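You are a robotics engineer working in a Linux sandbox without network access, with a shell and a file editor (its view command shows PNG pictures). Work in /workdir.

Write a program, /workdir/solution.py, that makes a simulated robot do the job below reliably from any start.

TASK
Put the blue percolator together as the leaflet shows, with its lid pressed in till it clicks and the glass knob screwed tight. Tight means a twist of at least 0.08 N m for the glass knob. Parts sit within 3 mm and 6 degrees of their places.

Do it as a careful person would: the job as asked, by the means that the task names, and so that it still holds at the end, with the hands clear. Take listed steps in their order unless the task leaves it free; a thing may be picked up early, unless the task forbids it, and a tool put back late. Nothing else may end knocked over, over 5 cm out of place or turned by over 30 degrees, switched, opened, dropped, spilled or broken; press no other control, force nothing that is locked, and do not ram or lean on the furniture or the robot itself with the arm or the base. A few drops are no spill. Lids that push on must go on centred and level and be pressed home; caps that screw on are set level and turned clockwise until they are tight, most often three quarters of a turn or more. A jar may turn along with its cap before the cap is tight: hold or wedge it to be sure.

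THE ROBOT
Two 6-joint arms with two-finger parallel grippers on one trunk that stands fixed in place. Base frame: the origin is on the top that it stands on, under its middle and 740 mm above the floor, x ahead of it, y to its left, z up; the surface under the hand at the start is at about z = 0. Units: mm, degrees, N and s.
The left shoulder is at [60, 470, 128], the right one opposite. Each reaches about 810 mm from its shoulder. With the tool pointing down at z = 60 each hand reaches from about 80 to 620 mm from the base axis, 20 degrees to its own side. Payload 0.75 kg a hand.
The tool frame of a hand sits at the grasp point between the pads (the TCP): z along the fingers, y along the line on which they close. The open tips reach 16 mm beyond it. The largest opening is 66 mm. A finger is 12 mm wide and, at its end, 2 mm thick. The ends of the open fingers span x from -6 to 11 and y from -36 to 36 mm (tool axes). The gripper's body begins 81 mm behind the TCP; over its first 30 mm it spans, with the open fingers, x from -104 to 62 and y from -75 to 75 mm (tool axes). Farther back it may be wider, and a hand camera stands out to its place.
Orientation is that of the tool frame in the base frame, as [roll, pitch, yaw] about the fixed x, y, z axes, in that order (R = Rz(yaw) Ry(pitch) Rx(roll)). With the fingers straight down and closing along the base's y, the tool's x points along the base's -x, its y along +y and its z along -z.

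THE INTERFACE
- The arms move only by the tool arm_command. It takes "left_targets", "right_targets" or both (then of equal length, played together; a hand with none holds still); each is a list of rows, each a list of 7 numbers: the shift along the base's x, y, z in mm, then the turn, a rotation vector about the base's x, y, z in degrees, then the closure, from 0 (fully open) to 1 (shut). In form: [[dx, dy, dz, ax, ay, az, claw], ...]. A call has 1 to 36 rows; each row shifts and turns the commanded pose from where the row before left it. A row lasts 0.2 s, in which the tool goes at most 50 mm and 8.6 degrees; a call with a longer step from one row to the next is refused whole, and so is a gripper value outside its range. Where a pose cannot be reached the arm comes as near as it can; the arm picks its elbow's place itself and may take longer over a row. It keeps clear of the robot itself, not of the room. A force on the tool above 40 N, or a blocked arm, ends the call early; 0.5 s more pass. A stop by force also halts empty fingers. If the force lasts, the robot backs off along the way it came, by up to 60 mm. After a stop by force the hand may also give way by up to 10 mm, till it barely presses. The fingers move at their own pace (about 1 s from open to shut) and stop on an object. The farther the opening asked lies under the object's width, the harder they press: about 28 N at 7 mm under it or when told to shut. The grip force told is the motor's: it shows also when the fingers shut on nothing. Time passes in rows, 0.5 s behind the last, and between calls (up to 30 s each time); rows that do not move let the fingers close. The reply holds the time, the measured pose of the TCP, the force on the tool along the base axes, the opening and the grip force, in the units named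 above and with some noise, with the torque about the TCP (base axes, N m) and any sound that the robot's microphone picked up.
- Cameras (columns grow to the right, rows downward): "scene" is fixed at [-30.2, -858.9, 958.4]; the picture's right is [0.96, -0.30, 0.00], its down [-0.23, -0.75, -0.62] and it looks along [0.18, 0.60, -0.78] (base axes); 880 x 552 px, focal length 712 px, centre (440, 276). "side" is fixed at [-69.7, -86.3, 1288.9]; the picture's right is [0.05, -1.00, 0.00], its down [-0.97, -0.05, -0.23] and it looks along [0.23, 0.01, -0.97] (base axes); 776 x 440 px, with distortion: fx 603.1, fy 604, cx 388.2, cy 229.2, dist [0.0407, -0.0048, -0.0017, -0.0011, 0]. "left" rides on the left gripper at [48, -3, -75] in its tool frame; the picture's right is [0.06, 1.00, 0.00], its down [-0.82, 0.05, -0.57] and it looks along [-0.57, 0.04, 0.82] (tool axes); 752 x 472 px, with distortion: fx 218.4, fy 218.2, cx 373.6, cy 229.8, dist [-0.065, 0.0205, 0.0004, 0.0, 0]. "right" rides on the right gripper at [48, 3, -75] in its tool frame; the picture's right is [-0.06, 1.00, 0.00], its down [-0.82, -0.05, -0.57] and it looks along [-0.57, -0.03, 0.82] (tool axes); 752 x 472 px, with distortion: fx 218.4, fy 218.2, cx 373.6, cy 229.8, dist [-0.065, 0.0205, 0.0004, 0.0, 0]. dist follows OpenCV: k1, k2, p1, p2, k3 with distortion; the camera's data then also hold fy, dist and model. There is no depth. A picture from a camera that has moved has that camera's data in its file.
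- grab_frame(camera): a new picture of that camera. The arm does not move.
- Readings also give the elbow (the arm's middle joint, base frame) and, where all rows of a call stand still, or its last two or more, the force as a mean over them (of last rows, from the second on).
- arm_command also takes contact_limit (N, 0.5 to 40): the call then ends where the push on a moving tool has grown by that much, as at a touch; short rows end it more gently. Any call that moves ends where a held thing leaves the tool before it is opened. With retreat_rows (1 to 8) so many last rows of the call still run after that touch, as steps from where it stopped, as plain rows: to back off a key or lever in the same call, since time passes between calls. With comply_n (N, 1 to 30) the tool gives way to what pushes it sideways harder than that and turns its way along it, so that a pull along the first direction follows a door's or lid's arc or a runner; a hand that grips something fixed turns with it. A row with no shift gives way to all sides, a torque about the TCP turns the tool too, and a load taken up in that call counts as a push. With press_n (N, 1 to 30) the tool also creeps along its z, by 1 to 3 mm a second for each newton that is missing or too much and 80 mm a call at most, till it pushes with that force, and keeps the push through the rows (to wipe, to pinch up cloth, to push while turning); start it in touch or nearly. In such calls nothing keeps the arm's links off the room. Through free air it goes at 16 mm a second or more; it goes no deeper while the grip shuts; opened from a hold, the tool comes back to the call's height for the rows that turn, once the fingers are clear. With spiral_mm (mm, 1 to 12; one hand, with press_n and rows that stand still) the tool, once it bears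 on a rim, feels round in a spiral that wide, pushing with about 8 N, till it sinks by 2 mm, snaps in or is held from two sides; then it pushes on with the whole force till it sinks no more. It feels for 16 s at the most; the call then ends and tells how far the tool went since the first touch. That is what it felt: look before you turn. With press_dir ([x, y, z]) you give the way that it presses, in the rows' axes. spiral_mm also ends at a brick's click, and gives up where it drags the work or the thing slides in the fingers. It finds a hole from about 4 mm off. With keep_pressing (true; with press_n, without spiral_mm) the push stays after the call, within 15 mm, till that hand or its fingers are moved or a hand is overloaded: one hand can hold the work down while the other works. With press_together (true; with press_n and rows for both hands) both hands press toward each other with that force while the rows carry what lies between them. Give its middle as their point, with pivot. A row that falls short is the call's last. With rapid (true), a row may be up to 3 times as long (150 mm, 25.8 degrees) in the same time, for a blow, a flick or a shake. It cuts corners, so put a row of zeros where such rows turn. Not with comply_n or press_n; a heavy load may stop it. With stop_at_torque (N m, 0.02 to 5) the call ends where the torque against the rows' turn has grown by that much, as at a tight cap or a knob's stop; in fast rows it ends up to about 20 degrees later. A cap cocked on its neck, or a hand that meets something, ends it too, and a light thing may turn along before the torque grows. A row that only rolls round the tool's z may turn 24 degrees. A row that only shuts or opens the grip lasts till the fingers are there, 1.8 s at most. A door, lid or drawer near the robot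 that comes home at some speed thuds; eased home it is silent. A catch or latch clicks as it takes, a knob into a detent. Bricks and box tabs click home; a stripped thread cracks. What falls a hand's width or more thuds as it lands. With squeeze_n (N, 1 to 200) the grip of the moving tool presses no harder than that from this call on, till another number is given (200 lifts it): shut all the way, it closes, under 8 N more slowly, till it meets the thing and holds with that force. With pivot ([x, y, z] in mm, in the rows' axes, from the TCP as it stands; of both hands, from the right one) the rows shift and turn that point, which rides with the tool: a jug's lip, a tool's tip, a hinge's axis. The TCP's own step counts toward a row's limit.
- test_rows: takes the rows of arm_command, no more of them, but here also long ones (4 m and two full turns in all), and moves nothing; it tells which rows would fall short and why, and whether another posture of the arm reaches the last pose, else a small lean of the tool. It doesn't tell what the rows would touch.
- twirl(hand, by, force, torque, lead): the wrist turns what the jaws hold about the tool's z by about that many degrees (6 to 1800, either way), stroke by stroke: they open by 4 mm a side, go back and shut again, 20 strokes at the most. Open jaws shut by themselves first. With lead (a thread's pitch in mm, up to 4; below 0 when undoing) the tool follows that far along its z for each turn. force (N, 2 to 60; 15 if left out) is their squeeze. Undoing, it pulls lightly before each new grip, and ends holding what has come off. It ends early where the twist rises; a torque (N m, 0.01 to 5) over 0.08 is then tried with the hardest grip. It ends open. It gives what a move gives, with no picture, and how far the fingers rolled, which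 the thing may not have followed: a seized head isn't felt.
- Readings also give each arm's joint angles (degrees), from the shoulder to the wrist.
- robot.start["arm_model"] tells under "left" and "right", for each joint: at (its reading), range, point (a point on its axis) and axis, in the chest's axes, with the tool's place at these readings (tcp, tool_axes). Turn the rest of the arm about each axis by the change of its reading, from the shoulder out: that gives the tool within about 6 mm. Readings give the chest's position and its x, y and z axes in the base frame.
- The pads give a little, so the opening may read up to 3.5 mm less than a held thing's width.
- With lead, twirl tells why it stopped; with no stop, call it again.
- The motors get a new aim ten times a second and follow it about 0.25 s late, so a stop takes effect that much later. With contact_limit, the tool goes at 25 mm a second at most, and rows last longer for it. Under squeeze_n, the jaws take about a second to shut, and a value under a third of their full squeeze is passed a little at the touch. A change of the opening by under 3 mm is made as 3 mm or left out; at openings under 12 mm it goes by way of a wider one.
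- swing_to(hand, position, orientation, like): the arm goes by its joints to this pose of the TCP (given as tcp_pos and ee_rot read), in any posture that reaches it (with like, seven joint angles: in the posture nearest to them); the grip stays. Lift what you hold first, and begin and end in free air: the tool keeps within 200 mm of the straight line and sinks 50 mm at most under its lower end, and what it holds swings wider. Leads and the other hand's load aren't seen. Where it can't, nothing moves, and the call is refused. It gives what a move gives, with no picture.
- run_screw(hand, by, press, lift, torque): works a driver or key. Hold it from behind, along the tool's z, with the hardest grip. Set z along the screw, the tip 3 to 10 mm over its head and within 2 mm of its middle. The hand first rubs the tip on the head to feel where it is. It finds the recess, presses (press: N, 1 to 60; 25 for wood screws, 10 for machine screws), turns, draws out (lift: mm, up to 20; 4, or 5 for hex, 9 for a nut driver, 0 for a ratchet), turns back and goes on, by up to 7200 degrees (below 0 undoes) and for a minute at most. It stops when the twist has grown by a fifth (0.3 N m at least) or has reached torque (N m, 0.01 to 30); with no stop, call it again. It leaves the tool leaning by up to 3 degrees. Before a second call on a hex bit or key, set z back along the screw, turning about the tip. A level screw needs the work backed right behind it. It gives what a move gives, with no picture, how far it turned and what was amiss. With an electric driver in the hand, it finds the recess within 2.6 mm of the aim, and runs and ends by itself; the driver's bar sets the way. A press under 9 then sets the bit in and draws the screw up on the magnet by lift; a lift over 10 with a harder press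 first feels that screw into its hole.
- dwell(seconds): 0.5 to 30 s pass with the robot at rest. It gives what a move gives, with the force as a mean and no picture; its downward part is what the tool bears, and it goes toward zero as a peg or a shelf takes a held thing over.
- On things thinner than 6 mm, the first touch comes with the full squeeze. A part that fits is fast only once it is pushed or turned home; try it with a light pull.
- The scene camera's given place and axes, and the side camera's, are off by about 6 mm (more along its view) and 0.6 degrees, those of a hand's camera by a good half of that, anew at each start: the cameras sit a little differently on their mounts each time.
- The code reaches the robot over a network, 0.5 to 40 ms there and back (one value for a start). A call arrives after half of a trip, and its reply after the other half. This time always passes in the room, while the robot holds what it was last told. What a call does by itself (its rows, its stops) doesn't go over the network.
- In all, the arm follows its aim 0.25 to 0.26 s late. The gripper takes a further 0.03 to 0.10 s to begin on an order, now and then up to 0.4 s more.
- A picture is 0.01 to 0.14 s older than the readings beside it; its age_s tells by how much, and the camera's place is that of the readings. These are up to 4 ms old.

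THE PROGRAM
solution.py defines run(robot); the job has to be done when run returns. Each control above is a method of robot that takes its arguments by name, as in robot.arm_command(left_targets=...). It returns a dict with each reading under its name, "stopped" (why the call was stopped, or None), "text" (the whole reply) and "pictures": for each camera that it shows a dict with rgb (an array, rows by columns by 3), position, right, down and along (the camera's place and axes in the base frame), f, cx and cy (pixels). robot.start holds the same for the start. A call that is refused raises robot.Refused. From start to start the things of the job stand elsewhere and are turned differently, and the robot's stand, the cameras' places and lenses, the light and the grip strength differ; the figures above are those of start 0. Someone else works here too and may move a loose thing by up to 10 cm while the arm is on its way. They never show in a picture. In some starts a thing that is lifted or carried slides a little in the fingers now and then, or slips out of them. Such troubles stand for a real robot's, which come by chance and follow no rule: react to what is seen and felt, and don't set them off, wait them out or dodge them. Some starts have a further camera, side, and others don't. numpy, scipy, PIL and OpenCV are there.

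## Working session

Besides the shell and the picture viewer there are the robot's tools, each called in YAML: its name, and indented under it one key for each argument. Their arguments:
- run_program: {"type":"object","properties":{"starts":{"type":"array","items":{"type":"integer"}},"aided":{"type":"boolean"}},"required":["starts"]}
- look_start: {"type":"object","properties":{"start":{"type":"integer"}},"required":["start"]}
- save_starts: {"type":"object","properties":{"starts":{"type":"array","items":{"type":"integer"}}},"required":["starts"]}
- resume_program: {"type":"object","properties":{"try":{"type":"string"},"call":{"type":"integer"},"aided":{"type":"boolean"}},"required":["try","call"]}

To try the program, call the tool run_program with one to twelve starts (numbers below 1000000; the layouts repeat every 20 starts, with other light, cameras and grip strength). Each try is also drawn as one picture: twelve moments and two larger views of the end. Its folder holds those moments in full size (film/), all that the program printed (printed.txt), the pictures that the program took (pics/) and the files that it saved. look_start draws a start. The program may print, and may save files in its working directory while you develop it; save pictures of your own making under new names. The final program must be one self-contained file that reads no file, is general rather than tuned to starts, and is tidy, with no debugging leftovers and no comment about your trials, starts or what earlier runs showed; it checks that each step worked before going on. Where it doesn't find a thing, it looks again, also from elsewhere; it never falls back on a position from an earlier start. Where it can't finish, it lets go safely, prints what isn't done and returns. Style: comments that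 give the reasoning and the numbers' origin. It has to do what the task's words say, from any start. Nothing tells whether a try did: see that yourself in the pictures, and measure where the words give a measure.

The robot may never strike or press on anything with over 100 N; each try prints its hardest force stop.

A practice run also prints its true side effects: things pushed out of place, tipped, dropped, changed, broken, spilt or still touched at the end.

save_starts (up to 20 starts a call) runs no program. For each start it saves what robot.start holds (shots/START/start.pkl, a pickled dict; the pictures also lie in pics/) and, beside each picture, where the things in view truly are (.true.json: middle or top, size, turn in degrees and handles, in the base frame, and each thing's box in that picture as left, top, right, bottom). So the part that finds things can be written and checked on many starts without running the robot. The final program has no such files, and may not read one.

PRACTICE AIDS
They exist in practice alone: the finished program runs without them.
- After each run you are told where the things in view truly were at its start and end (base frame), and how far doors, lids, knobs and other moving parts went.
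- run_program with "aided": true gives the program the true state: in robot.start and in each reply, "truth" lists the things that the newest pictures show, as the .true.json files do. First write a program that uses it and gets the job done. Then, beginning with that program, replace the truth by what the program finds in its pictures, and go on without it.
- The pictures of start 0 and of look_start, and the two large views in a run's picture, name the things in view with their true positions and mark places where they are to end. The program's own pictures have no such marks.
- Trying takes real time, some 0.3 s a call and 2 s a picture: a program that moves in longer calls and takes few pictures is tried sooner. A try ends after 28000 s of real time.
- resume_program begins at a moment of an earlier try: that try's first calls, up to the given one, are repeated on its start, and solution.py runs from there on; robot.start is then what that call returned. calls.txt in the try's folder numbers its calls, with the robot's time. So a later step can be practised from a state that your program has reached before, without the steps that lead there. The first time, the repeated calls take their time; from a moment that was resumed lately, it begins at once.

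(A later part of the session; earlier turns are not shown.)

```bash
cd /workdir && cat src/a_base.py
```

```text
"""Puts the blue percolator together: stem, basket, spreader plate, lid, glass knob.

The bores of basket and plate clear the stem by about half a millimetre, while the arms'
readings are off by millimetres and degrees. So every picture of a hand camera is matched
with the outlines of the round parts, and one Kalman filter learns from the matches both
where the parts are and how each arm's readings err. All moves are aimed with what it learnt.

Units: mm, degrees, N. A pose is a 4 x 4 matrix, in the base frame unless said otherwise.
"""
import itertools
from collections import namedtuple

import cv2
import numpy as np


class Setback(Exception):
    """A step went wrong in a way that may be put right."""


class Failed(Exception):
    """The job can't be finished."""


# ---------------------------------------------------------------- geometry

UP = np.array([0.0, 0.0, 1.0])
norm = np.linalg.norm


def turn(v):
    """The matrix of a rotation vector."""
    return cv2.Rodrigues(np.radians(np.array(v, float)))[0]


def turn_of(R):
    """The rotation vector of a matrix (cv2.Rodrigues rounds small turns to zero)."""
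    v = np.array([R[2, 1] - R[1, 2], R[0, 2] - R[2, 0], R[1, 0] - R[0, 1]]) / 2
    sin, cos = norm(v), (np.trace(R) - 1) / 2
    if cos < -0.99:
        return np.degrees(cv2.Rodrigues(np.ascontiguousarray(R))[0].ravel())
    return np.degrees(v * (np.arctan2(sin, cos) / sin if sin > 1e-12 else 1.0))


def pose(place=(0, 0, 0), R=None):
    T = np.eye(4)
    T[:3, 3] = place
    if R is not None:
        T[:3, :3] = R
    return T


def nudged(T, d):
    """T shifted by d[:3] and turned about its own origin by d[3:], both in the outer axes."""
    return pose(T[:3, 3] + d[:3], turn(d[3:]) @ T[:3, :3])


def gap_between(A, B):
    """The d for which nudged(A, d) is B."""
    return np.r_[B[:3, 3] - A[:3, 3], turn_of(B[:3, :3] @ A[:3, :3].T)]


def shifted(T, x=0.0, y=0.0, z=0.0):
    return pose(T[:3, 3] + [x, y, z], T[:3, :3])


def inverse(T):
    return pose(-T[:3, 3] @ T[:3, :3], T[:3, :3].T)


def carried(T, points):
    return np.asarray(points, float) @ T[:3, :3].T + T[:3, 3]


def way(heading):
    return np.array([np.cos(np.radians(heading)), np.sin(np.radians(heading)), 0.0])


def heading_of(v):
    return float(np.degrees(np.arctan2(v[1], v[0])))


def lean_of(T):
    """How far the z axis of T is from pointing up."""
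    return float(np.degrees(np.arccos(np.clip(T[2, 2], -1, 1))))


def downward(heading, tilt=0.0):
    """The tool pointing down, its camera looking along heading; tilt swings the fingers ahead."""
    return turn([0, 0, heading]) @ turn([0, -tilt, 0]) @ np.diag([-1.0, 1.0, -1.0])


def nearest_rotation(M):
    u, _, v = np.linalg.svd(M)
    return u @ v


# ---------------------------------------------------------------- the parts

class Shape:
    """A part that is round about its z axis, with its foot at z = 0.

    profile: its section as (r, z) corners; rings: the corners that show as sharp edges;
    flanks: stretches of the section whose silhouette shows. Of glass, only the silhouette does.
    """

    def __init__(self, profile, rings, flanks=(), glass=False):
        self.profile = np.array(profile, float)
        self.rings, self.flanks, self.glass = rings, flanks, glass
        self.radius, self.height = self.profile.max(0)

    def outline(self, eye):
        """Points and tangents of the edges that are seen from eye (all in the part's frame)."""
        points, tangents = [], []
        for r, z in self.rings:
            a = np.linspace(0, 2 * np.pi, int(20 + 1.4 * r), endpoint=False)
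            points.append(np.c_[r * np.cos(a), r * np.sin(a), np.full(len(a), z)])
            tangents.append(np.c_[-np.sin(a), np.cos(a), np.zeros(len(a))])
        for (r0, z0), (r1, z1) in self.flanks:
            slope = (r1 - r0) / (z1 - z0)
            grazing = (r0 + slope * (eye[2] - z0)) / max(np.hypot(eye[0], eye[1]), 1e-6)
            z = np.linspace(z0, z1, int(4 + (z1 - z0) / 5))[1:-1]
            r = r0 + slope * (z - z0)
            for sign in (1, -1) if abs(grazing) < 0.97 else ():
                a = np.arctan2(eye[1], eye[0]) + sign * np.arccos(grazing)
                points.append(np.c_[r * np.cos(a), r * np.sin(a), z])
                tangents.append(np.tile([slope * np.cos(a), slope * np.sin(a), 1], (len(z), 1)))
        points, tangents = np.vstack(points), np.vstack(tangents)
        seen = ~self.hides(points, eye)
        if self.glass:
            seen &= ~self.hides(points, 2 * points - eye)
        return points[seen], tangents[seen]

    def hides(self, points, eye, swell=-0.05):
        """Which points lie behind this part's surface, taken swell mm wider, as seen from eye."""
        length = norm(eye - points, axis=1)
        x, y, z = points.T
        dx, dy, dz = (eye - points).T / length
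        hit = np.zeros(len(points), bool)
        with np.errstate(divide="ignore", invalid="ignore"):
            for (r0, z0), (r1, z1) in zip(self.profile, self.profile[1:]):
                if z0 == z1:
                    t = (z0 - z) / dz
                    r = np.hypot(x + t * dx, y + t * dy)
                    hit |= (t > 0.8) & (t < length) & (r > min(r0, r1)) & (r < max(r0, r1) + swell)
                    continue
                slope = (r1 - r0) / (z1 - z0)
                r, dr = r0 + swell + slope * (z - z0), slope * dz
                a, b, c = dx * dx + dy * dy - dr * dr, x * dx + y * dy - r * dr, x * x + y * y - r * r
                root = np.sqrt(b * b - a * c)
                for t in ((-b - root) / a, (-b + root) / a):
                    hit |= (t > 0.8) & (t < length) & ((z + t * dz - z0) * (z + t * dz - z1) < 0)
        return hit


# Overall sizes are the parts' own; the other figures were measured in close pictures.
SHAPES = {
    "pot": Shape([(0, 0), (55, 0), (55, 4), (47.5, 135), (43.8, 135), (51, 4), (0, 4)],
                 [(55, 4), (47.6, 135), (43.8, 135)], [((55, 4), (47.5, 128))]),
    "stem": Shape([(0, 0), (25.2, 0), (25.2, 3.6), (4.2, 16), (4.2, 69), (9, 69), (9, 72.2), (4.2, 72.2),
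                   (4.2, 131), (2.2, 135), (0, 135)],
                  [(25.2, 3.6), (9, 72.2), (4.2, 131), (2.2, 135)], [((4.2, 18), (4.2, 68)), ((4.2, 76), (4.2, 131))]),
    "basket": Shape([(4.8, 0), (30, 0), (30, 44.6), (29, 45), (27.4, 45), (27.4, 2), (7.5, 2), (7.5, 40),
                     (4.8, 40), (4.8, 0)],
                    [(30, 0), (30, 44.6), (27.4, 45), (7.5, 40), (4.8, 40)], [((30, 0), (30, 44))]),
    "plate": Shape([(4.7, 0), (27, 0), (27, 5.5), (30.9, 5.5), (30.9, 7.4), (9.9, 7.8), (9.9, 18.2),
                    (4.7, 18.2), (4.7, 0)],
                   [(30.9, 7.4), (9.9, 7.8), (9.9, 18.2), (4.7, 18.2)]),
    "lid": Shape([(0, 0), (43.3, 0), (43.3, 6), (48.4, 6), (48.4, 7.8), (16.9, 20), (16.9, 28),
                  (11.75, 28), (11.75, 18)],
                 [(48.4, 7.8), (16.9, 28), (11.75, 28)]),
    "knob": Shape([(0, 0), (10.5, 0), (10.5, 7), (16.5, 10), (16.5, 20), (10, 30), (0, 30)],
                  [(10.5, 0), (16.5, 10), (16.5, 20), (10, 30)],
                  [((16.5, 10), (16.5, 20)), ((16.5, 20), (10, 30))], glass=True),
}


class Fingers:
    """The two fingers in the tool frame, measured in the hand cameras' pictures."""

    # Straight edges of one finger's silhouette: from, to, number of points. y counts from the pad.
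    EDGES = [((5.0, 0.0, 16.55), (0.6, -0.05, 16.5), 5),
             ((-2.05, 0.28, 13.0), (-23.6, 6.25, -46.1), 24),
             ((9.56, 3.54, 13.1), (14.9, 14.9, -13.6), 16)]
    # Corners of two hulls that cover a finger in the picture: its blade and its root.
    HULLS = [[(10.3, 0, 16.5), (-0.8, 0, 16.5), (9, 2.5, 16.5), (-27, 7, -53), (19, 24, -34),
              (20, 5, -40), (-20, 24, -60)],
             [(24, 5, -38), (22, 30, -37), (22, 90, -37), (30, 90, -70), (-27, 7, -53), (-5, 7, -90),
              (-5, 90, -90)]]

    def __init__(self, gap):
        self.sides = [lambda p, s=s: (np.array(p, float) + [0, gap / 2, 0]) * [1, s, 1] for s in (1, -1)]

    def outline(self, eye):
        lines = [(side(a), side(b), n) for side in self.sides for a, b, n in self.EDGES]
        return (np.vstack([np.linspace(a, b, n) for a, b, n in lines]),
                np.vstack([np.tile(b - a, (n, 1)) for a, b, n in lines]))

    def hulls(self):
        return [side(hull) for side in self.sides for hull in self.HULLS]


# ---------------------------------------------------------------- the arms' kinematics

# From robot.start["arm_model"]: the shoulders, the elbow's offset and the links' lengths.
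SHOULDER = {"left": np.array([60.0, 470.0, 128.0]), "right": np.array([60.0, -470.0, 128.0])}
ELBOW_OFFSET, UPPER_ARM, FOREARM, HAND = 59.55, 300.0, 300.0, 199.8
FULL_STRETCH = 604.0
# The joints' ranges; the wrist's are narrowed, so that it never flips over.
LOWEST, HIGHEST = np.array([-170, -100, 2, -85, 10, -166]), np.array([170, 70, 176, 85, 126, 166])

# What the readings miss, as standard deviations: the joints' zeros (the wrist's err most), the
# shoulder's place and tilt, three link lengths, three sags, the camera's place and turn on its mount.
ARM_ERRORS = np.array([1.0, 1.0, 1.2, 2.5, 1.8, 2.5, 2.0, 2.0, 2.0, 0.6, 0.6, 1.0, 1.0, 0.8,
                       0.5, 0.4, 0.3, 3.5, 3.0, 4.0, 0.3, 0.3, 0.3])
MOUNT = slice(17, 23)


def joints_for(side, tool):
    """The six joint angles, elbow up, that put the tool there."""
    wrist = stretch_of(side, tool)
    upper, span = np.hypot(ELBOW_OFFSET, UPPER_ARM), norm(wrist)
    crook = np.arctan2(ELBOW_OFFSET, UPPER_ARM)
    bend = np.arccos(np.clip((span**2 - upper**2 - FOREARM**2) / (2 * upper * FOREARM), -1, 1))
    rise = np.arccos(np.clip((span**2 + upper**2 - FOREARM**2) / (2 * span * upper), -1, 1))
    q = np.degrees([np.arctan2(wrist[1], wrist[0]),
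                    np.arctan2(np.hypot(*wrist[:2]), wrist[2]) - rise - crook, bend + crook])
    M = (turn([0, 0, q[0]]) @ turn([0, q[1] + q[2], 0])).T @ tool[:3, :3]
    return np.r_[q, np.degrees([np.arctan2(M[1, 2], M[0, 2]), np.arccos(np.clip(M[2, 2], -1, 1)),
                                np.arctan2(M[2, 1], -M[2, 0])])]


def tool_at(side, q, e=np.zeros(len(ARM_ERRORS))):
    """The tool's pose at joint angles q, for an arm with the errors e."""
    upper, fore, hand = np.sin(np.radians([q[1] + 11, q[1] + q[2], q[1] + q[2] + q[4]]))
    q = q + e[:6] + [0, e[14] * (upper + fore), e[15] * fore, 0, e[16] * hand, 0]
    R = turn([e[9], e[10], 0]) @ turn([0, 0, q[0]]) @ turn([0, q[1], 0])
    place = SHOULDER[side] + e[6:9] + R @ [ELBOW_OFFSET, 0, UPPER_ARM + e[11]]
    R = R @ turn([0, q[2], 0])
    place = place + R[:, 2] * (FOREARM + e[12])
    R = R @ turn([0, 0, q[3]]) @ turn([0, q[4], 0]) @ turn([0, 0, q[5]])
    return pose(place + R[:, 2] * (HAND + e[13]), R)


def stretch_of(side, tool):
    """From the shoulder to the wrist."""
    return tool[:3, 3] - HAND * tool[:3, 2] - SHOULDER[side]


def in_reach(side, tool):
    """Whether the arm gets there, with enough to spare for its errors."""
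    q = joints_for(side, tool)
    return norm(stretch_of(side, tool)) < FULL_STRETCH - 14 and all((LOWEST + 5 < q) & (q < HIGHEST - 5))


def reachable(side, tool, spare):
    """The pose itself, or else one near it that is so many degrees and millimetres inside the limits."""
    out = stretch_of(side, tool)
    tool = shifted(tool, *out * min(0.0, (FULL_STRETCH - spare) / norm(out) - 1))
    q = joints_for(side, tool)
    inside = np.clip(q, LOWEST + spare, HIGHEST - spare)
    return tool if (inside == q).all() else tool_at(side, inside)


def read_pose(reply, side):
    roll, pitch, yaw = reply[side + "_ee_rot"]
    return pose(reply[side + "_tcp_pos"], turn([0, 0, yaw]) @ turn([0, pitch, 0]) @ turn([roll, 0, 0]))
```

```bash
cd /workdir && cat src/b_vision.py
```

```text
# ---------------------------------------------------------------- pictures

def camera_pose(picture):
    axes = np.array([picture["right"], picture["down"], picture["along"]], float).T
    return pose(picture["position"], nearest_rotation(axes))


def edge_field(image, floor):
    """Edge strength (0 to 1) and direction at each pixel, as the cosine and sine of twice its angle.

    Doubling the angle makes light-to-dark and dark-to-light alike, which polished metal needs,
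    and lets clutter average to nothing. Slopes under floor count little.
    """
    gx = cv2.Sobel(image, cv2.CV_32F, 1, 0, scale=1 / 8)
    gy = cv2.Sobel(image, cv2.CV_32F, 0, 1, scale=1 / 8)
    xx, yy, xy = (cv2.transform(g, np.ones((1, 3))) for g in (gx * gx, gy * gy, gx * gy))
    scale = floor**2 + cv2.dilate(xx + yy, np.ones((3, 3)))
    return cv2.merge([(xx - yy) / scale, 2 * xy / scale])


def sample(image, pixels, how=cv2.INTER_LINEAR):
    return cv2.remap(image, np.asarray(pixels, np.float32), None, how)


class Shot:
    """A picture of a hand camera, with the arm's joint angles and the fingers' gap."""

    def __init__(self, picture, side, mount, gap):
        self.side, self.mount, self.gap = side, mount, gap
        self.rgb = np.asarray(picture["rgb"])[..., :3]
        self.focus = np.array([picture["f"], picture.get("fy", picture["f"])], float)
        self.middle = np.array([picture["cx"], picture["cy"]], float)
        self.lens = np.array(picture.get("dist", np.zeros(5)), float)
        self.joints = joints_for(side, camera_pose(picture) @ inverse(mount))
        # The root evens out the grain between the pot's dark inside and the bright table.
        self.image = cv2.GaussianBlur(np.sqrt(self.rgb.astype(np.float32) + 4), (0, 0), 0.6)
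        slopes = norm(self.image[:170:3, 2::3] - self.image[:170:3, :-2:3], axis=2) / 2
        self.floor = max(0.1, 2.5 * float(np.median(slopes)))
        self.edges = edge_field(self.image, self.floor)
        self.free = np.ones(self.rgb.shape[:2], np.uint8)

    def pixels(self, points):
        """Where points of the camera's frame show; those behind it land outside the picture."""
        x, y = (points[..., i] / np.maximum(points[..., 2], 1e-3) for i in (0, 1))
        k1, k2, p1, p2, k3 = self.lens
        r = np.minimum(x * x + y * y, 6.0)
        gain = 1 + r * (k1 + r * (k2 + r * k3))
        bent = [x * gain + 2 * p1 * x * y + p2 * (r + 2 * x * x),
                y * gain + 2 * p2 * x * y + p1 * (r + 2 * y * y)]
        return np.clip(np.stack(bent, -1) * self.focus + self.middle, -3000, 3000)

    def cover(self, corners, margin=3):
        """Marks the picture of a convex body (corners in the camera's frame) as of no use."""
        a, b = np.triu_indices(len(corners), 1)
        points = np.linspace(corners[a], corners[b], 12).reshape(-1, 3)
        points = points[points[:, 2] > 0.3 * norm(points[:, :2], axis=1)]
        if len(points) > 2:
            hull = cv2.convexHull(np.round(self.pixels(points)).astype(np.int32))
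            cv2.fillConvexPoly(self.free, hull, 0)
            cv2.polylines(self.free, [hull], True, 0, 2 * margin)

    def is_free(self, pixels):
        return sample(self.free, pixels.reshape(-1, 1, 2), cv2.INTER_NEAREST).ravel() > 0


class Match:
    """An outline fitted to a picture.

    The part is expected at `seen_at` (camera frame) nudged by `mean`, with covariance `spread`.
    The result is the nudge `shift`, its covariance `cov`, the `share` of the outline that
    lies on an edge of the picture, the `count` of outline points that were in view, and
    the `reach` in pixels over which it had to be sought.
    """

    def __init__(self, shot, shape, seen_at, mean, spread, in_view, start=None):
        self.shot, self.shape, self.seen_at, self.in_view = shot, shape, seen_at, in_view
        self.mean, self.spread, self.firmness = mean, spread, np.linalg.inv(spread)
        self.shift, self.cov, self.share, self.count, self.worth = mean, spread, 0.0, 0, -np.inf
        self.surprise, self.reach = 0.0, 0.0
        for shift in self.search() if start is None else [start]:
            self.refine(shift)

    @property
    def pose(self):
        return nudged(self.seen_at, self.shift)

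    @property
    def whole(self):
        """How much of the outline was in view."""
        return self.count / max(len(self.shape.outline(inverse(self.pose)[:3, 3])[0]), 1)

    def project(self, shift):
        """The outline's pixels, their normals, and how the pixels move with the nudge."""
        T = nudged(self.seen_at, shift)
        points, tangents = self.shape.outline(inverse(T)[:3, 3])
        points, tangents = carried(T, points), tangents @ T[:3, :3].T
        pixels = self.shot.pixels(points)
        keep = self.in_view(points, pixels)
        points, tangents, pixels = points[keep], tangents[keep], pixels[keep]
        slope = np.stack([self.shot.pixels(points + d) - pixels for d in 0.01 * np.eye(3)], -1) / 0.01
        along = np.einsum("nij,nj->ni", slope, tangents)
        normals = along[:, ::-1] * [-1, 1] / np.maximum(norm(along, axis=1), 1e-9)[:, None]
        swing = np.stack([np.cross(axis, points - T[:3, 3]) for axis in np.radians(np.eye(3))], -1)
        return pixels, normals, np.concatenate([slope, slope @ swing], -1)

    def search(self):
        """Starts for refine: random nudges, in narrowing rounds on ever sharper edge fields."""
        pixels, _, slope = self.project(self.mean)
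        if len(pixels) < 12:
            return []
        root = np.linalg.cholesky(self.spread)
        reach = self.reach = np.sqrt(((slope @ root) ** 2).sum((1, 2)).mean())
        dice = np.random.default_rng(0)
        starts, width = [self.mean], 1.4
        while reach * width > 0.8:
            blur = max(0.6, reach * width / 9)
            field = cv2.GaussianBlur(self.shot.edges, (0, 0), blur)
            found = []
            for start in starts:
                pixels, normals, moves = self.project(start)
                if len(pixels) < 12:
                    continue
                steps = dice.normal(size=(2400 // len(starts), 6)) @ root.T * width
                steps[0] = 0
                values = sample(field, pixels + np.einsum("nij,kj->kni", moves, steps, optimize=True))
                doubled = np.c_[normals[:, 0] ** 2 - normals[:, 1] ** 2, 2 * normals.prod(1)]
                off = start + steps - self.mean
                cost = ((off @ self.firmness) * off).sum(1)
                scores = (values * doubled).sum(2).mean(1) * (1 - np.minimum(cost / 150, 0.5))
                found += [(scores[k], start + steps[k]) for k in np.argsort(-scores)[:30]]
            # Rival starts are kept apart, since a rim's inner edge also fits its outer one.
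            starts = []
            for _, shift in sorted(found, key=lambda f: -f[0]):
                if len(starts) < 4 and all(np.sqrt(((slope @ (shift - s)) ** 2).sum(1).mean()) > 2.5 * blur
                                           for s in starts):
                    starts.append(shift)
            width /= 2.5
            if not starts:
                break
        return starts

    def offsets(self, pixels, normals, window):
        """Along each normal, the offset of the likeliest edge in the window, and its weight."""
        steps = np.arange(-window - 1.5, window + 1.6, 0.5)
        lines = pixels[:, None] + steps[:, None] * normals[:, None]
        tangents = 0.8 * normals[:, None, ::-1] * [-1, 1]
        values = sum(sample(self.shot.image, lines + k * tangents, cv2.INTER_CUBIC) for k in (-1, 0, 1)) / 3
        rise = norm(values[:, 2:] - values[:, :-2], axis=2)
        left, mid, right = rise[:, :-2], rise[:, 1:-1], rise[:, 2:]
        place = steps[2:-2] + 0.25 * (left - right) / np.minimum(left - 2 * mid + right, -1e-6)
        strength = mid**2 / (mid**2 + (2 * self.shot.floor) ** 2) * ((mid > left) & (mid >= right))
        best = (strength * np.exp(-np.minimum((place / window) ** 2, 20) * 1.5)).argmax(1)
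        rows = np.arange(len(pixels))
        return np.clip(place[rows, best], -9, 9), strength[rows, best]

    def refine(self, shift):
        """Robust least squares on the edges' offsets; keeps the result if it is the best so far."""
        for window in (3.0, 2.0, 2.0, 1.5, 1.5, 1.5):
            pixels, normals, slope = self.project(shift)
            if len(pixels) < 12:
                return
            offsets, strength = self.offsets(pixels, normals, window)
            rows = np.einsum("ni,nij->nj", normals, slope)
            # Neighbours on an edge err alike, so all count as 25 free points good to 0.3 px.
            weight = strength / (1 + (3.5 * offsets / window) ** 2) * min(1, 25 / len(pixels)) / 0.3**2
            cov = np.linalg.inv(self.firmness + (rows.T * weight) @ rows)
            shift = shift + cov @ (rows.T @ (weight * offsets) - self.firmness @ (shift - self.mean))
        doubled = np.c_[normals[:, 0] ** 2 - normals[:, 1] ** 2, 2 * normals.prod(1)]
        aligned = (sample(self.shot.edges, pixels[:, None])[:, 0] * doubled).sum(1)
        share = float(np.mean(np.exp(-(offsets / 0.9) ** 2) * np.clip(aligned / 0.6, 0, 1) * (strength > 0)))
        surprise = float((shift - self.mean) @ self.firmness @ (shift - self.mean))
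        if share - surprise / 250 > self.worth:
            self.shift, self.cov, self.share, self.count = shift, cov, share, len(pixels)
            self.surprise, self.worth = surprise, share - surprise / 250


def edge_bias(shape, T):
    """The covariance of the nudge by which blur and glare shift a whole outline alike, by half a pixel.

    That misleads most about the distance of a small, far part, which only its size tells; as that
    error is alike from look to look, it counts double.
    """
    middle = carried(T, UP * shape.height / 2)
    far = norm(middle)
    ray, size = middle / far, max(shape.radius, shape.height / 2)
    slip = 0.5 * far / 218  # in mm at the part; 218 px is the focal length
    cov = np.diag([slip] * 3 + [np.degrees(slip / size)] * 3) ** 2
    cov[:3, :3] += np.outer(ray, ray) * (2 * slip * far / size) ** 2
    lever = np.eye(6)
    lever[:3, 3:] = np.radians(np.cross(np.eye(3), T[:3, 3] - middle).T)
    return lever @ cov @ lever.T


# ---------------------------------------------------------------- what the robot believes

class World:
    """One Kalman filter over both arms' errors and the poses of the parts.

    A part's six numbers nudge its `anchor`: a pose in the base frame, or in the tool frame
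    of its `holder`.
    """

    def __init__(self):
        sizes = {"left": len(ARM_ERRORS), "right": len(ARM_ERRORS), **dict.fromkeys(SHAPES, 6)}
        ends = np.cumsum(list(sizes.values()))
        self.slots = {name: np.arange(end - sizes[name], end) for name, end in zip(sizes, ends)}
        self.x = np.zeros(ends[-1])
        self.P = np.diag(np.r_[ARM_ERRORS, ARM_ERRORS, np.ones(6 * len(SHAPES))] ** 2)
        self.anchor, self.holder, self.on = {}, {}, {}
        self.leaflet, self.handles = None, range(0, 360, 20)

    def put(self, name, T, sd, holder=None, on=None):
        """Starts a part's estimate anew at T; if it is on another part, it shares that one's errors."""
        slot = self.slots[name]
        self.x[slot], self.P[slot], self.P[:, slot] = 0, 0, 0
        if on:
            self.P[slot] = self.P[self.slots[on]]
            self.P[:, slot] = self.P[:, self.slots[on]]
        self.P[slot, slot] += np.square(sd)
        self.anchor[name], self.holder[name], self.on[name] = T, holder, on

    def doubt(self, names, sd):
        """Widens the estimate of parts that may have moved together."""
        for a, b in itertools.product(names, repeat=2):
            self.P[self.slots[a], self.slots[b]] += np.square(sd)

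    def together(self, name):
        """The parts that move along with this one: the pot and what sits in it are one lot."""
        lot = [n for n in self.anchor if "pot" in (n, self.on[n])]
        return lot if name in lot else [name]

    def forget(self, name):
        self.anchor.pop(name, None)
        self.holder.pop(name, None)

    def where(self, name, x=None):
        """A part's pose, in the tool frame if it is held."""
        return nudged(self.anchor[name], (self.x if x is None else x)[self.slots[name]])

    def true_tool(self, side, read):
        return tool_at(side, joints_for(side, read), self.x[self.slots[side]])

    def reading_for(self, side, tool):
        """What the arm reads when its tool truly is at this pose."""
        read = tool
        for _ in range(4):
            read = nudged(read, gap_between(self.true_tool(side, read), tool))
        return read

    def seen_from(self, shot, name=None, x=None):
        """A part's pose in the camera's frame; "tool" gives the tool's, no name the base's."""
        x = self.x if x is None else x
        errors = x[self.slots[shot.side]]
        T = inverse(nudged(shot.mount, errors[MOUNT]))
        if name == "tool":
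            return T
        if self.holder.get(name) != shot.side:
            T = T @ inverse(tool_at(shot.side, shot.joints, errors))
        return T if name is None else T @ self.where(name, x)

    def mask_fingers(self, shot):
        shot.free[:] = 1
        shot.free[:4] = shot.free[:, :4] = shot.free[:, -4:] = 0
        shot.free[405:] = 0  # the gripper's body fills the rows below
        for hull in Fingers(shot.gap).hulls():
            shot.cover(carried(self.seen_from(shot, "tool"), hull))

    def unhidden(self, shot, name):
        """A test of points (camera frame) for being hidden by the fingers or by another part."""
        others = [(SHAPES[n], inverse(self.seen_from(shot, n))) for n in self.anchor
                  if n != name and self.holder[n] in (None, shot.side)]

        def in_view(points, pixels):
            keep = shot.is_free(pixels) if len(points) else np.zeros(0, bool)
            for shape, T in others:
                near = carried(T, points)
                # Only a part whose bounding ball some ray meets is worth the full test.
                ray = (near - T[:3, 3]) / norm(points, axis=1)[:, None]
                miss = norm(np.cross(ray, UP * shape.height / 2 - T[:3, 3]), axis=1)
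                if (miss < np.hypot(shape.radius, shape.height / 2) + 2).any():
                    keep &= ~(shape.hides(near, T[:3, 3], 1.0) | shape.hides(near, T[:3, 3], -1.0))
            return keep
        return in_view

    def match(self, shot, name, last=None):
        """Fits a part ("tool": the fingers) to a shot, from the pose `last` if one is known.

        Nothing is learnt until `accept`.
        """
        if name == "tool":
            shape, in_view = Fingers(shot.gap), lambda points, pixels: np.ones(len(points), bool)
        else:
            shape, in_view = SHAPES[name], self.unhidden(shot, name)
        used = np.r_[self.slots[shot.side], self.slots.get(name, [])].astype(int)
        # The readings' own noise and what the error model leaves over, as a nudge of the camera.
        noise = np.diag([0.03] * 3 + [0.01] * 3 if name == "tool" or self.holder[name]
                        else [0.18] * 3 + [0.05] * 3) ** 2
        x, reach = self.x, 0.0
        for _ in range(3):
            T = self.seen_from(shot, name, x)
            A = np.zeros((6, len(x)))
            for i in used:
                A[:, i] = gap_between(T, self.seen_from(shot, name, x + 0.01 * (np.arange(len(x)) == i))) / 0.01
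            lever = np.eye(6)
            lever[:3, 3:] = np.radians(np.cross(np.eye(3), T[:3, 3]).T)
            spread = A @ self.P @ A.T + lever @ noise @ lever.T + (0 if name == "tool" else edge_bias(shape, T))
            found = Match(shot, shape, T, A @ (self.x - x), spread, in_view,
                          None if last is None else gap_between(T, last))
            gain = self.P @ A.T @ found.firmness
            x = self.x + gain @ (found.shift - found.mean)
            last, reach = found.pose, max(reach, found.reach)
            # The error model is linear only over small corrections: after a large one, once more.
            if found.count == 0 or (norm(found.shift[:3]) < 3 and norm(found.shift[3:]) < 1):
                break
        found.x, found.P, found.reach = x, self.P - gain @ (spread - found.cov) @ gain.T, reach
        return found

    def accept(self, found):
        self.x, self.P = found.x, (found.P + found.P.T) / 2
```

```bash
cd /workdir && cat src/c_arm.py src/d_plan.py
```

```text
# ---------------------------------------------------------------- moving an arm

OPEN = 66.0
STIFFNESS = 1.7  # N for each millimetre that the aim lies below what the tool bears on


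class Arm:
    """Moves one tool to true poses, making up for the arm's errors and for its joints' friction.

    The rows move the `aim`; when the tool comes from above, it trails the aim by `lead`.
    `drag` is the upward force that friction alone shows while the tool sinks.
    """

    def __init__(self, robot, side, world):
        self.robot, self.side, self.world = robot, side, world
        self.mounts = [inverse(read_pose(robot.start, side)) @ camera_pose(robot.start["pictures"][side])]
        self.clicked = False
        self.take(robot.start)
        self.aim, self.lead, self.drag = self.read, np.zeros(6), 0.0
        self.claw = max(0.0, 1 - self.gap / OPEN)

    def take(self, reply):
        self.read, self.gap = read_pose(reply, self.side), reply[self.side + "_finger_gap"]
        self.force, self.torque = reply[self.side + "_ft_force"][2], reply[self.side + "_wrist_torque"][2]
        self.clicked |= any(word in str(reply.get("heard")) for word in ("snap", "click"))

    @property
    def tool(self):
        """The tool's true pose, as far as it is known."""
        return self.world.true_tool(self.side, self.read)

    def send(self, aims):
        """Takes the aim through these poses, in rows just inside their limits."""
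        rows, aims = [], [reachable(self.side, aim, 2.5) for aim in aims]
        for last, this in zip([self.aim] + aims, aims):
            step = gap_between(last, this)
            count = int(max(norm(step[:3]) / 45, norm(step[3:]) / 8.4)) + 1
            rows += [[*map(float, step / count), float(self.claw)]] * count
        for first in range(0, len(rows), 36):
            reply = self.robot.arm_command(**{self.side + "_targets": rows[first:first + 36]})
            self.take(reply)
            if reply["stopped"] or "out of reach" in reply["text"]:
                self.aim = self.read  # the robot then counts on from where it got to
                raise Setback("the %s arm stopped: %s" % (self.side, reply["stopped"] or "out of reach"))
        self.aim = aims[-1]

    def grip(self, gap):
        """Sets the fingers; 0 shuts them on a part with the full squeeze."""
        self.claw = 1 - min(gap, OPEN) / OPEN
        self.send([self.aim] * 3)

    def follow(self, tools):
        """A long move through these true poses, the last of which lies below the one before."""
        self.send([nudged(self.world.reading_for(self.side, T), self.lead) for T in tools])
        self.lead += 0.5 * (gap_between(self.read, self.aim) - self.lead)

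    def move(self, tools):
        """A short move, counted from where the aim is: friction may leave it short, but never too long."""
        self.send([nudged(self.aim, gap_between(self.read, self.world.reading_for(self.side, T))) for T in tools])

    def rise(self, height):
        """Straight up; a second push makes up for what turning the friction round took."""
        goal = shifted(self.tool, z=height)
        for _ in range(3):
            left = goal[2, 3] - self.tool[2, 3]
            if left > 4:
                self.move([shifted(goal, z=-z) for z in np.linspace(left, 0, int(left / 15) + 2)[1:]])

    def miss(self, goal, point):
        """From where this point of the tool is to where it should be."""
        return carried(goal, point) - carried(self.tool, point)

    def push_aim(self, shift, twist, point):
        """Shifts the aim, and turns it about this point of the tool."""
        lever = self.aim[:3, :3] @ point
        self.send([nudged(self.aim, np.r_[shift + lever - turn(twist) @ lever, twist])])

    def sideways(self, miss, within):
        """The correction of a level miss. Outward and across, different joints stick, so each is
        left alone once it is near enough, and else gets at least 0.5 mm, to get through the backlash."""
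        out = way(joints_for(self.side, self.read)[0])
        parts = [(axis, miss @ axis) for axis in (out, np.cross(UP, out))]
        return sum((axis * np.sign(m) * np.clip(0.8 * abs(m), 0.5, 6) for axis, m in parts if abs(m) > within),
                   np.zeros(3))

    def approach(self, goal, point, within):
        """Sinks through free air to the goal, which shows the drag, and there corrects until this
        point of the tool is near its place and the tool's lean is right."""
        self.drag, tries = 3.0, 0
        # The joints stick and then jump by up to a millimetre, so trying for long gains nothing.
        while tries < 10:
            miss, twist = self.miss(goal, point), gap_between(self.tool, goal)[3:]
            shift = self.sideways(miss, within) + UP * max(0.8 * miss[2], -4) * (not -1.5 < miss[2] < 2.5)
            twist *= 0.8 * (abs(twist) > [0.9, 0.9, 3])
            if not shift.any() and not twist.any():
                return
            self.push_aim(shift, twist, point)
            self.drag = max(self.drag, self.force)
            tries += 0.3 if norm(miss) > 4 else 1
        if norm(self.miss(goal, point)[:2]) > within + 2 or abs(self.miss(goal, point)[2]) > 5:
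            raise Setback("the %s hand doesn't get to its place" % self.side)

    def lower(self, goal, point, step, within, force=4.5, until=lambda: False):
        """Sinks toward the goal in steps, staying over it. False if something bore this force first."""
        waited, travel = 0, 40 - self.miss(goal, point)[2]
        while (left := -self.miss(goal, point)[2]) > 0.7 and not until():
            miss = self.miss(goal, point)
            waited = waited + 1 if norm(miss[:2]) > 2 * within + 0.2 and waited < 4 else 0
            sink = 0.0 if waited else min(step, max(0.8 * left, 1.0))
            self.push_aim(self.sideways(miss, within) - UP * sink, np.zeros(3), point)
            travel -= sink
            # Readings over 40 N would stop the arm.
            if self.force > min(self.drag + force, 36) or travel < 0:
                return False
            if left + self.miss(goal, point)[2] > 0.8 * step:  # it sank freely: the drag follows the posture
                self.drag += np.clip(self.force - self.drag, -0.2, 0.5)
        return True

    def jiggle(self):
        """Circles by a little more than the joints' backlash, so that a part caught on an edge slips off it."""
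        self.send([shifted(self.aim, *2.5 * way(a)) for a in range(0, 361, 60)] + [self.aim])

    def ease(self):
        """Takes back the push, so that the hand doesn't drop when the fingers open."""
        self.send([shifted(self.aim, z=max(0.0, self.force - self.drag) / STIFFNESS)])

    def shoot(self):
        """A picture of the hand's camera, taken at rest."""
        self.send([self.aim])
        picture = self.robot.grab_frame(camera=self.side)["pictures"][self.side]
        # Where the readings put the camera on the tool is noisy by 0.1 mm; the mean is not.
        self.mounts.append(inverse(self.read) @ camera_pose(picture))
        mean = np.mean(self.mounts, axis=0)
        return Shot(picture, self.side, pose(mean[:3, 3], nearest_rotation(mean[:3, :3])), self.gap)


# ---------------------------------------------------------------- finding a way

TIP = np.array([4.5, 0.0, 16.5])  # the middle between the fingertips' ends, tool frame
OVER_THINGS = 6  # the extra cost of a millimetre that a part is carried over something
PARK = {side: pose([300, place[1], 330], downward(0)) for side, place in SHOULDER.items()}


def hand_points(gap):
    """Points on the hand, tool frame: the fingers, the box that the task gives, the wrist."""
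    fingers = [(x, side * (gap / 2 + y), z) for side in (1, -1) for x, y, z in
               [(0, 2, 16), (10, 2, 16), (-6, 3, 0), (12, 9, 0), (-13, 5, -20), (16, 18, -20),
                (-22, 7, -45), (22, 28, -40), (-27, 25, -65), (28, 30, -65)]]
    body = [(x, y, z) for x in np.linspace(-104, 62, 8) for y in np.linspace(-75, 75, 7)
            for z in (-81, -125) if z == -81 or x in (-104, 62) or abs(y) == 75]
    wrist = [(*(45 * way(a)[:2]), z) for a in range(0, 360, 45) for z in (-160, -200, -235)]
    return np.array(fingers + body + wrist + [(60, -20, -62), (60, 20, -62)], float)


def part_points(name, T):
    """Points on a part that stands at T."""
    corners = [(r, z) for r, z in SHAPES[name].profile if r > 0.6 * SHAPES[name].radius]
    return carried(T, [(*(r * way(a)[:2]), z) for r, z in corners for a in range(0, 360, 30)])


class Room:
    """What is in the way: upright cylinders, rods, and the leaflet on its stand."""

    def __init__(self, world, but=()):
        # The camera mast and the arms' bases, measured in pictures. The arm refuses to come lower
        # than 90 mm within 112 mm of its own axis.
        self.posts = [(0, 0, 50, 45), (0, 0, 35, 100)]
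        for x, y, _ in SHOULDER.values():
            self.posts += [(x, y, 112, 90), (x, y, 60, 165), (x - 130, y, 75, 70)]
        self.rods = [(np.array([0, 0, 90.0]), np.array([-160, 0, 560.0]), 22)]
        self.leaflet = world.leaflet
        for name in world.anchor:
            if name in but or world.holder[name]:
                continue
            T, shape = world.where(name), SHAPES[name]
            if name == "stem":
                self.rods.append((T[:3, 3], carried(T, UP * shape.height), 12))
            top = carried(T, UP * (16 if name == "stem" else shape.height))[2]
            self.posts.append((T[0, 3], T[1, 3], shape.radius, top))
            if name == "pot":  # handle and spout stand out to 98 mm; all round, while their side is unknown
                for heading in world.handles:
                    self.posts += [(*(T[:2, 3] + r * way(heading)[:2]), 14, top) for r in (66, 87)]

    def clearance(self, points):
        """The distance of each point from the nearest thing."""
        x, y, z = np.moveaxis(points, -1, 0)
        room = []
        for px, py, radius, top in self.posts:
            out, over = np.hypot(x - px, y - py) - radius, z - top
            room.append(np.where((out > 0) & (over > 0), np.hypot(out, over), np.maximum(out, over)))
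        for a, b, radius in self.rods:
            along = np.clip((points - a) @ (b - a) / norm(b - a) ** 2, 0, 1)
            room.append(norm(points - a - along[..., None] * (b - a), axis=-1) - radius)
        if self.leaflet is not None:
            u, v, w = np.moveaxis(carried(inverse(self.leaflet), points), -1, 0)
            room.append(np.max([abs(u) - 210, 0.454 * w - 0.891 * (v + 96), w - 265,
                                0.21 * w + 0.978 * (v - 96)], axis=0))
        return np.min(room, axis=0)

    def around(self, tools, points):
        """The least clearance of these points of the tool, at each of its poses."""
        return self.clearance(np.array([carried(T, points) for T in tools])).min(1)


def polar(side, tool):
    """A tool pose as bearing and distance from the shoulder, height, heading off the bearing, and the rest."""
    out = tool[:3, 3] - SHOULDER[side]
    bearing, heading = heading_of(out), heading_of(tool[:3, 1]) - 90
    return np.r_[bearing, norm(out[:2]), tool[2, 3], (heading - bearing + 180) % 360 - 180,
                 turn_of(turn([0, 0, -heading]) @ tool[:3, :3] @ downward(0))]


def from_polar(side, p):
    return pose([*(SHOULDER[side] + p[1] * way(p[0]))[:2], p[2]],
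                turn([0, 0, p[0] + p[3]]) @ turn(p[4:]) @ downward(0))


def route(side, start, goal, room, hand, load):
    """The cost and the poses of the best way round the shoulder, for these points of the hand and its load.

    It keeps 30 mm clear. An empty hand stays up; a load is kept low and off other things, in case it slips.
    """
    a, b = polar(side, start), polar(side, shifted(goal, z=15))
    count = int(max(norm(goal[:2, 3] - start[:2, 3]) / 30, abs(b[0] + b[3] - a[0] - a[3]) / 8)) + 2
    points, up, ways = np.vstack([hand, load]), np.eye(7)[2], []
    low = a[2] + 45 - carried(start, load)[:, 2].min() if len(load) else max(a[2], b[2])
    for bulge in (0, -70, 70, -140):
        steps = [a + t * (b - a) + np.eye(7)[1] * bulge * np.sin(np.pi * t) for t in np.linspace(0, 1, count)]
        flat = np.array([carried(from_polar(side, p * (1 - up)), points) for p in steps])
        heights = np.r_[max(a[2], low), np.full(count - 2, low), max(b[2], low)]
        tight = np.ones(count, bool)
        while tight.any():
            tight[tight] = room.clearance(flat[tight] + heights[tight, None, None] * UP).min(1) < 30
            tight &= heights < 330
            heights[tight] += 20
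        # Up once and down once, a step early and a step late, as the arm cuts corners.
        early = np.maximum.accumulate(np.r_[heights[1:], heights[-1]].clip(heights[0]))
        late = np.maximum.accumulate(np.r_[heights[-2::-1], heights[0]].clip(heights[-1]))[::-1]
        steps = [a] + [p * (1 - up) + z * up for p, z in zip(steps, np.minimum(early, late))] + [b]
        tools = [start]
        for p, q in zip(steps, steps[1:]):
            if norm(q - p) > 0.5:
                tools += [reachable(side, from_polar(side, r), 5)
                          for r in np.linspace(p, q, int(abs(q[2] - p[2]) / 30) + 2)[1:]]
        tools = tools[1:] + [goal]
        clear = room.around(tools, points)
        lengths = norm(np.diff([T[:3, 3] for T in [start] + tools], axis=0), axis=1)
        if len(load):
            held = np.array([carried(T, load) for T in tools])
            lengths *= 1 + held[..., 2].min(1) / 100 + OVER_THINGS * (room.clearance(held * [1, 1, 0]).min(1) < 10)
        if clear.min() > min(0, room.around([start, goal], points).min()) - 3:
            ways.append((lengths.sum() + (np.maximum(0, 30 - clear) ** 2).sum(), tools))
    return min(ways, key=lambda w: w[0], default=(np.inf, None))


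# How each part is taken: the fingertips' height on it, the gap that then reads, the opening (the
# basket is taken by its inner tube), the most that the tool may tilt before a finger fouls the
# part or the pot, how far aside it is held for a look past it, and its foot's height in the pot.
Grip = namedtuple("Grip", "tip width opening tilt aside seat")
GRIPS = {"stem": Grip(108, 7.6, 36, 24, 0, 4), "basket": Grip(29.5, 13.6, 25, 12, 47, 76),
         "plate": Grip(10.5, 19.0, 44, 18, 47, 116), "lid": Grip(22.5, 33.2, 58, 18, 47, 129),
         "knob": Grip(7.5, 31.8, 60, 18, 35, 155.5)}
TURNING_TIP = 14  # the knob sinks 5.5 mm into its socket, so it is turned with a higher grip than it is carried
MOUTH = {"stem": ("pot", 135), "basket": ("stem", 135), "plate": ("stem", 135), "lid": ("pot", 135),
         "knob": ("lid", 28)}  # the part that each goes into or over, and the height on it
KNOB_STOPS = [(-8, 0), (30, 0)]  # the knob is turned from its seat up to where the hand swings back
HOVER, NEAR = 65, 15  # heights of the fingertips over a part's top, for the two looks before a grasp


def hold_for(name, tilt, tip=None):
    """A part's pose in the tool frame once it is grasped; a tilt dips one corner of the fingertips."""
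    R = downward(0, tilt)
    return inverse(pose(((tip or GRIPS[name].tip) + 5 * abs(np.sin(np.radians(tilt)))) * UP - R @ TIP, R))


def overlap(name, hold):
    """How far a held part stands up between the fingers."""
    return SHAPES[name].height - carried(inverse(hold), TIP)[2]


def tool_for(hold, place, heading):
    """The tool's pose at which a part, held so, stands upright at this place."""
    R = downward(heading)
    axis = R @ hold[:3, 2]
    across = np.cross(axis, UP)
    R = turn(across / max(norm(across), 1e-9) * np.degrees(np.arctan2(norm(across), axis[2]))) @ R
    return pose(place - R @ hold[:3, 3], R)


def clearance_at(room, side, name, hold, place, heading, stops):
    """The hand's least clearance with the part at these (up, ahead) from the place; -1 out of reach."""
    tools = [tool_for(hold, place + up * UP + ahead * way(heading), heading) for up, ahead in stops]
    if not all(in_reach(side, T) for T in tools):
        return -1.0
    return room.around(tools, hand_points(GRIPS[name].opening)).min()


def stance(room, side, name, hold, place, stops):
    """The cost and the heading of the best stance at a place: facing outward, and 20 mm clear."""
    best, out = (np.inf, None), place - SHOULDER[side]
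    for off in sorted(range(-135, 136, 15), key=abs) if norm(out[:2]) < 660 else ():
        if abs(off) / 12 < best[0]:
            clear = clearance_at(room, side, name, hold, place, heading_of(out) + off, stops)
            cost = abs(off) / 12 + max(0, 20 - clear) ** 2 / 8
            if clear > 3 and cost < best[0]:
                best = (cost, heading_of(out) + off)
    return best


def stance_on_top(room, side, name, hold, place):
    """The stance for taking a part from the top, or for putting it there."""
    over = overlap(name, hold)
    return stance(room, side, name, hold, place, [(0, 0), (over + NEAR, 0), (over + HOVER, 0)])


def knob_stroke(room, side, hold, place):
    """The longest run of headings, clockwise, through which the hand can turn the knob at this place."""
    bearing, runs = heading_of(place - SHOULDER[side]), [[]]
    for off in range(150, -151, -10):
        if clearance_at(room, side, "knob", hold, place, bearing + off, KNOB_STOPS) > 12:
            runs[-1].append(bearing + off)
        else:
            runs.append([])
    return max(runs, key=len)


def stance_at_pot(world, side, name, hold):
    """The stance for putting a part in. The knob's is the start of a stroke, with the tool upright."""
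    room = Room(world, but=world.together("pot"))
    base, height = MOUTH[name]
    mouth = carried(world.where(base), height * UP)
    if name == "knob":
        stroke = knob_stroke(room, side, hold, mouth)
        return (8 - len(stroke) / 4, stroke[0]) if len(stroke) > 7 and hold[2, 2] < -0.99 else (np.inf, None)
    return stance(room, side, name, hold, mouth, [(35, GRIPS[name].aside), (GRIPS[name].seat - mouth[2], 0)])


def free_spots(room, name):
    """Places well inside the top's edges where a part can stand with room round it."""
    spots = np.array([(x, y, 0.0) for x in range(20, 461, 30) for y in range(-330, 331, 30)])
    return spots[room.clearance(spots + 3 * UP) > SHAPES[name].radius + 35]


def plan(world, name):
    """The arm and the tilt to take a part with, and where to put it down (None: in the pot).

    Often no arm reaches both the part and the pot; then it goes by way of the top between the arms.
    """
    room, most = Room(world, but=[name]), GRIPS[name].tilt
    means = list(itertools.product(SHOULDER, (0, most / 2, most, -most / 2, -most)))
    holds = [hold_for(name, tilt) for _, tilt in means]
    leg = np.array([25 + abs(tilt) for _, tilt in means])  # the cost of carrying the part once

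    def costs(place):
        return np.array([stance_on_top(room, side, name, hold, place)[0] for (side, _), hold in zip(means, holds)])
    first = costs(world.where(name)[:3, 3]) + leg
    last = np.array([stance_at_pot(world, side, name, hold)[0] for (side, _), hold in zip(means, holds)])
    best = (min(first + last), means[np.argmin(first + last)], None)
    if best[0] > 2 * min(leg):
        spots = free_spots(room, name)
        table = np.array([costs(spot) for spot in spots])
        onward = (table + leg + last).min(1)
        onward = np.minimum(onward, (table + leg + (table + onward[:, None]).min(0)).min(1))
        # Of equally good spots, one that has room and lies on the way.
        detour = sum(norm(spots - world.where(end)[:3, 3], axis=1) for end in (name, "pot"))
        total = first + table + (onward + 150 / room.clearance(spots + 3 * UP) + detour / 150)[:, None]
        spot, how = np.unravel_index(total.argmin(), total.shape)
        if total.min() < best[0]:
            best = (total.min(), means[how], spots[spot])
    if not np.isfinite(best[0]):
        raise Failed("no arm can bring the %s to the pot" % name)
    return *best[1], best[2]
```

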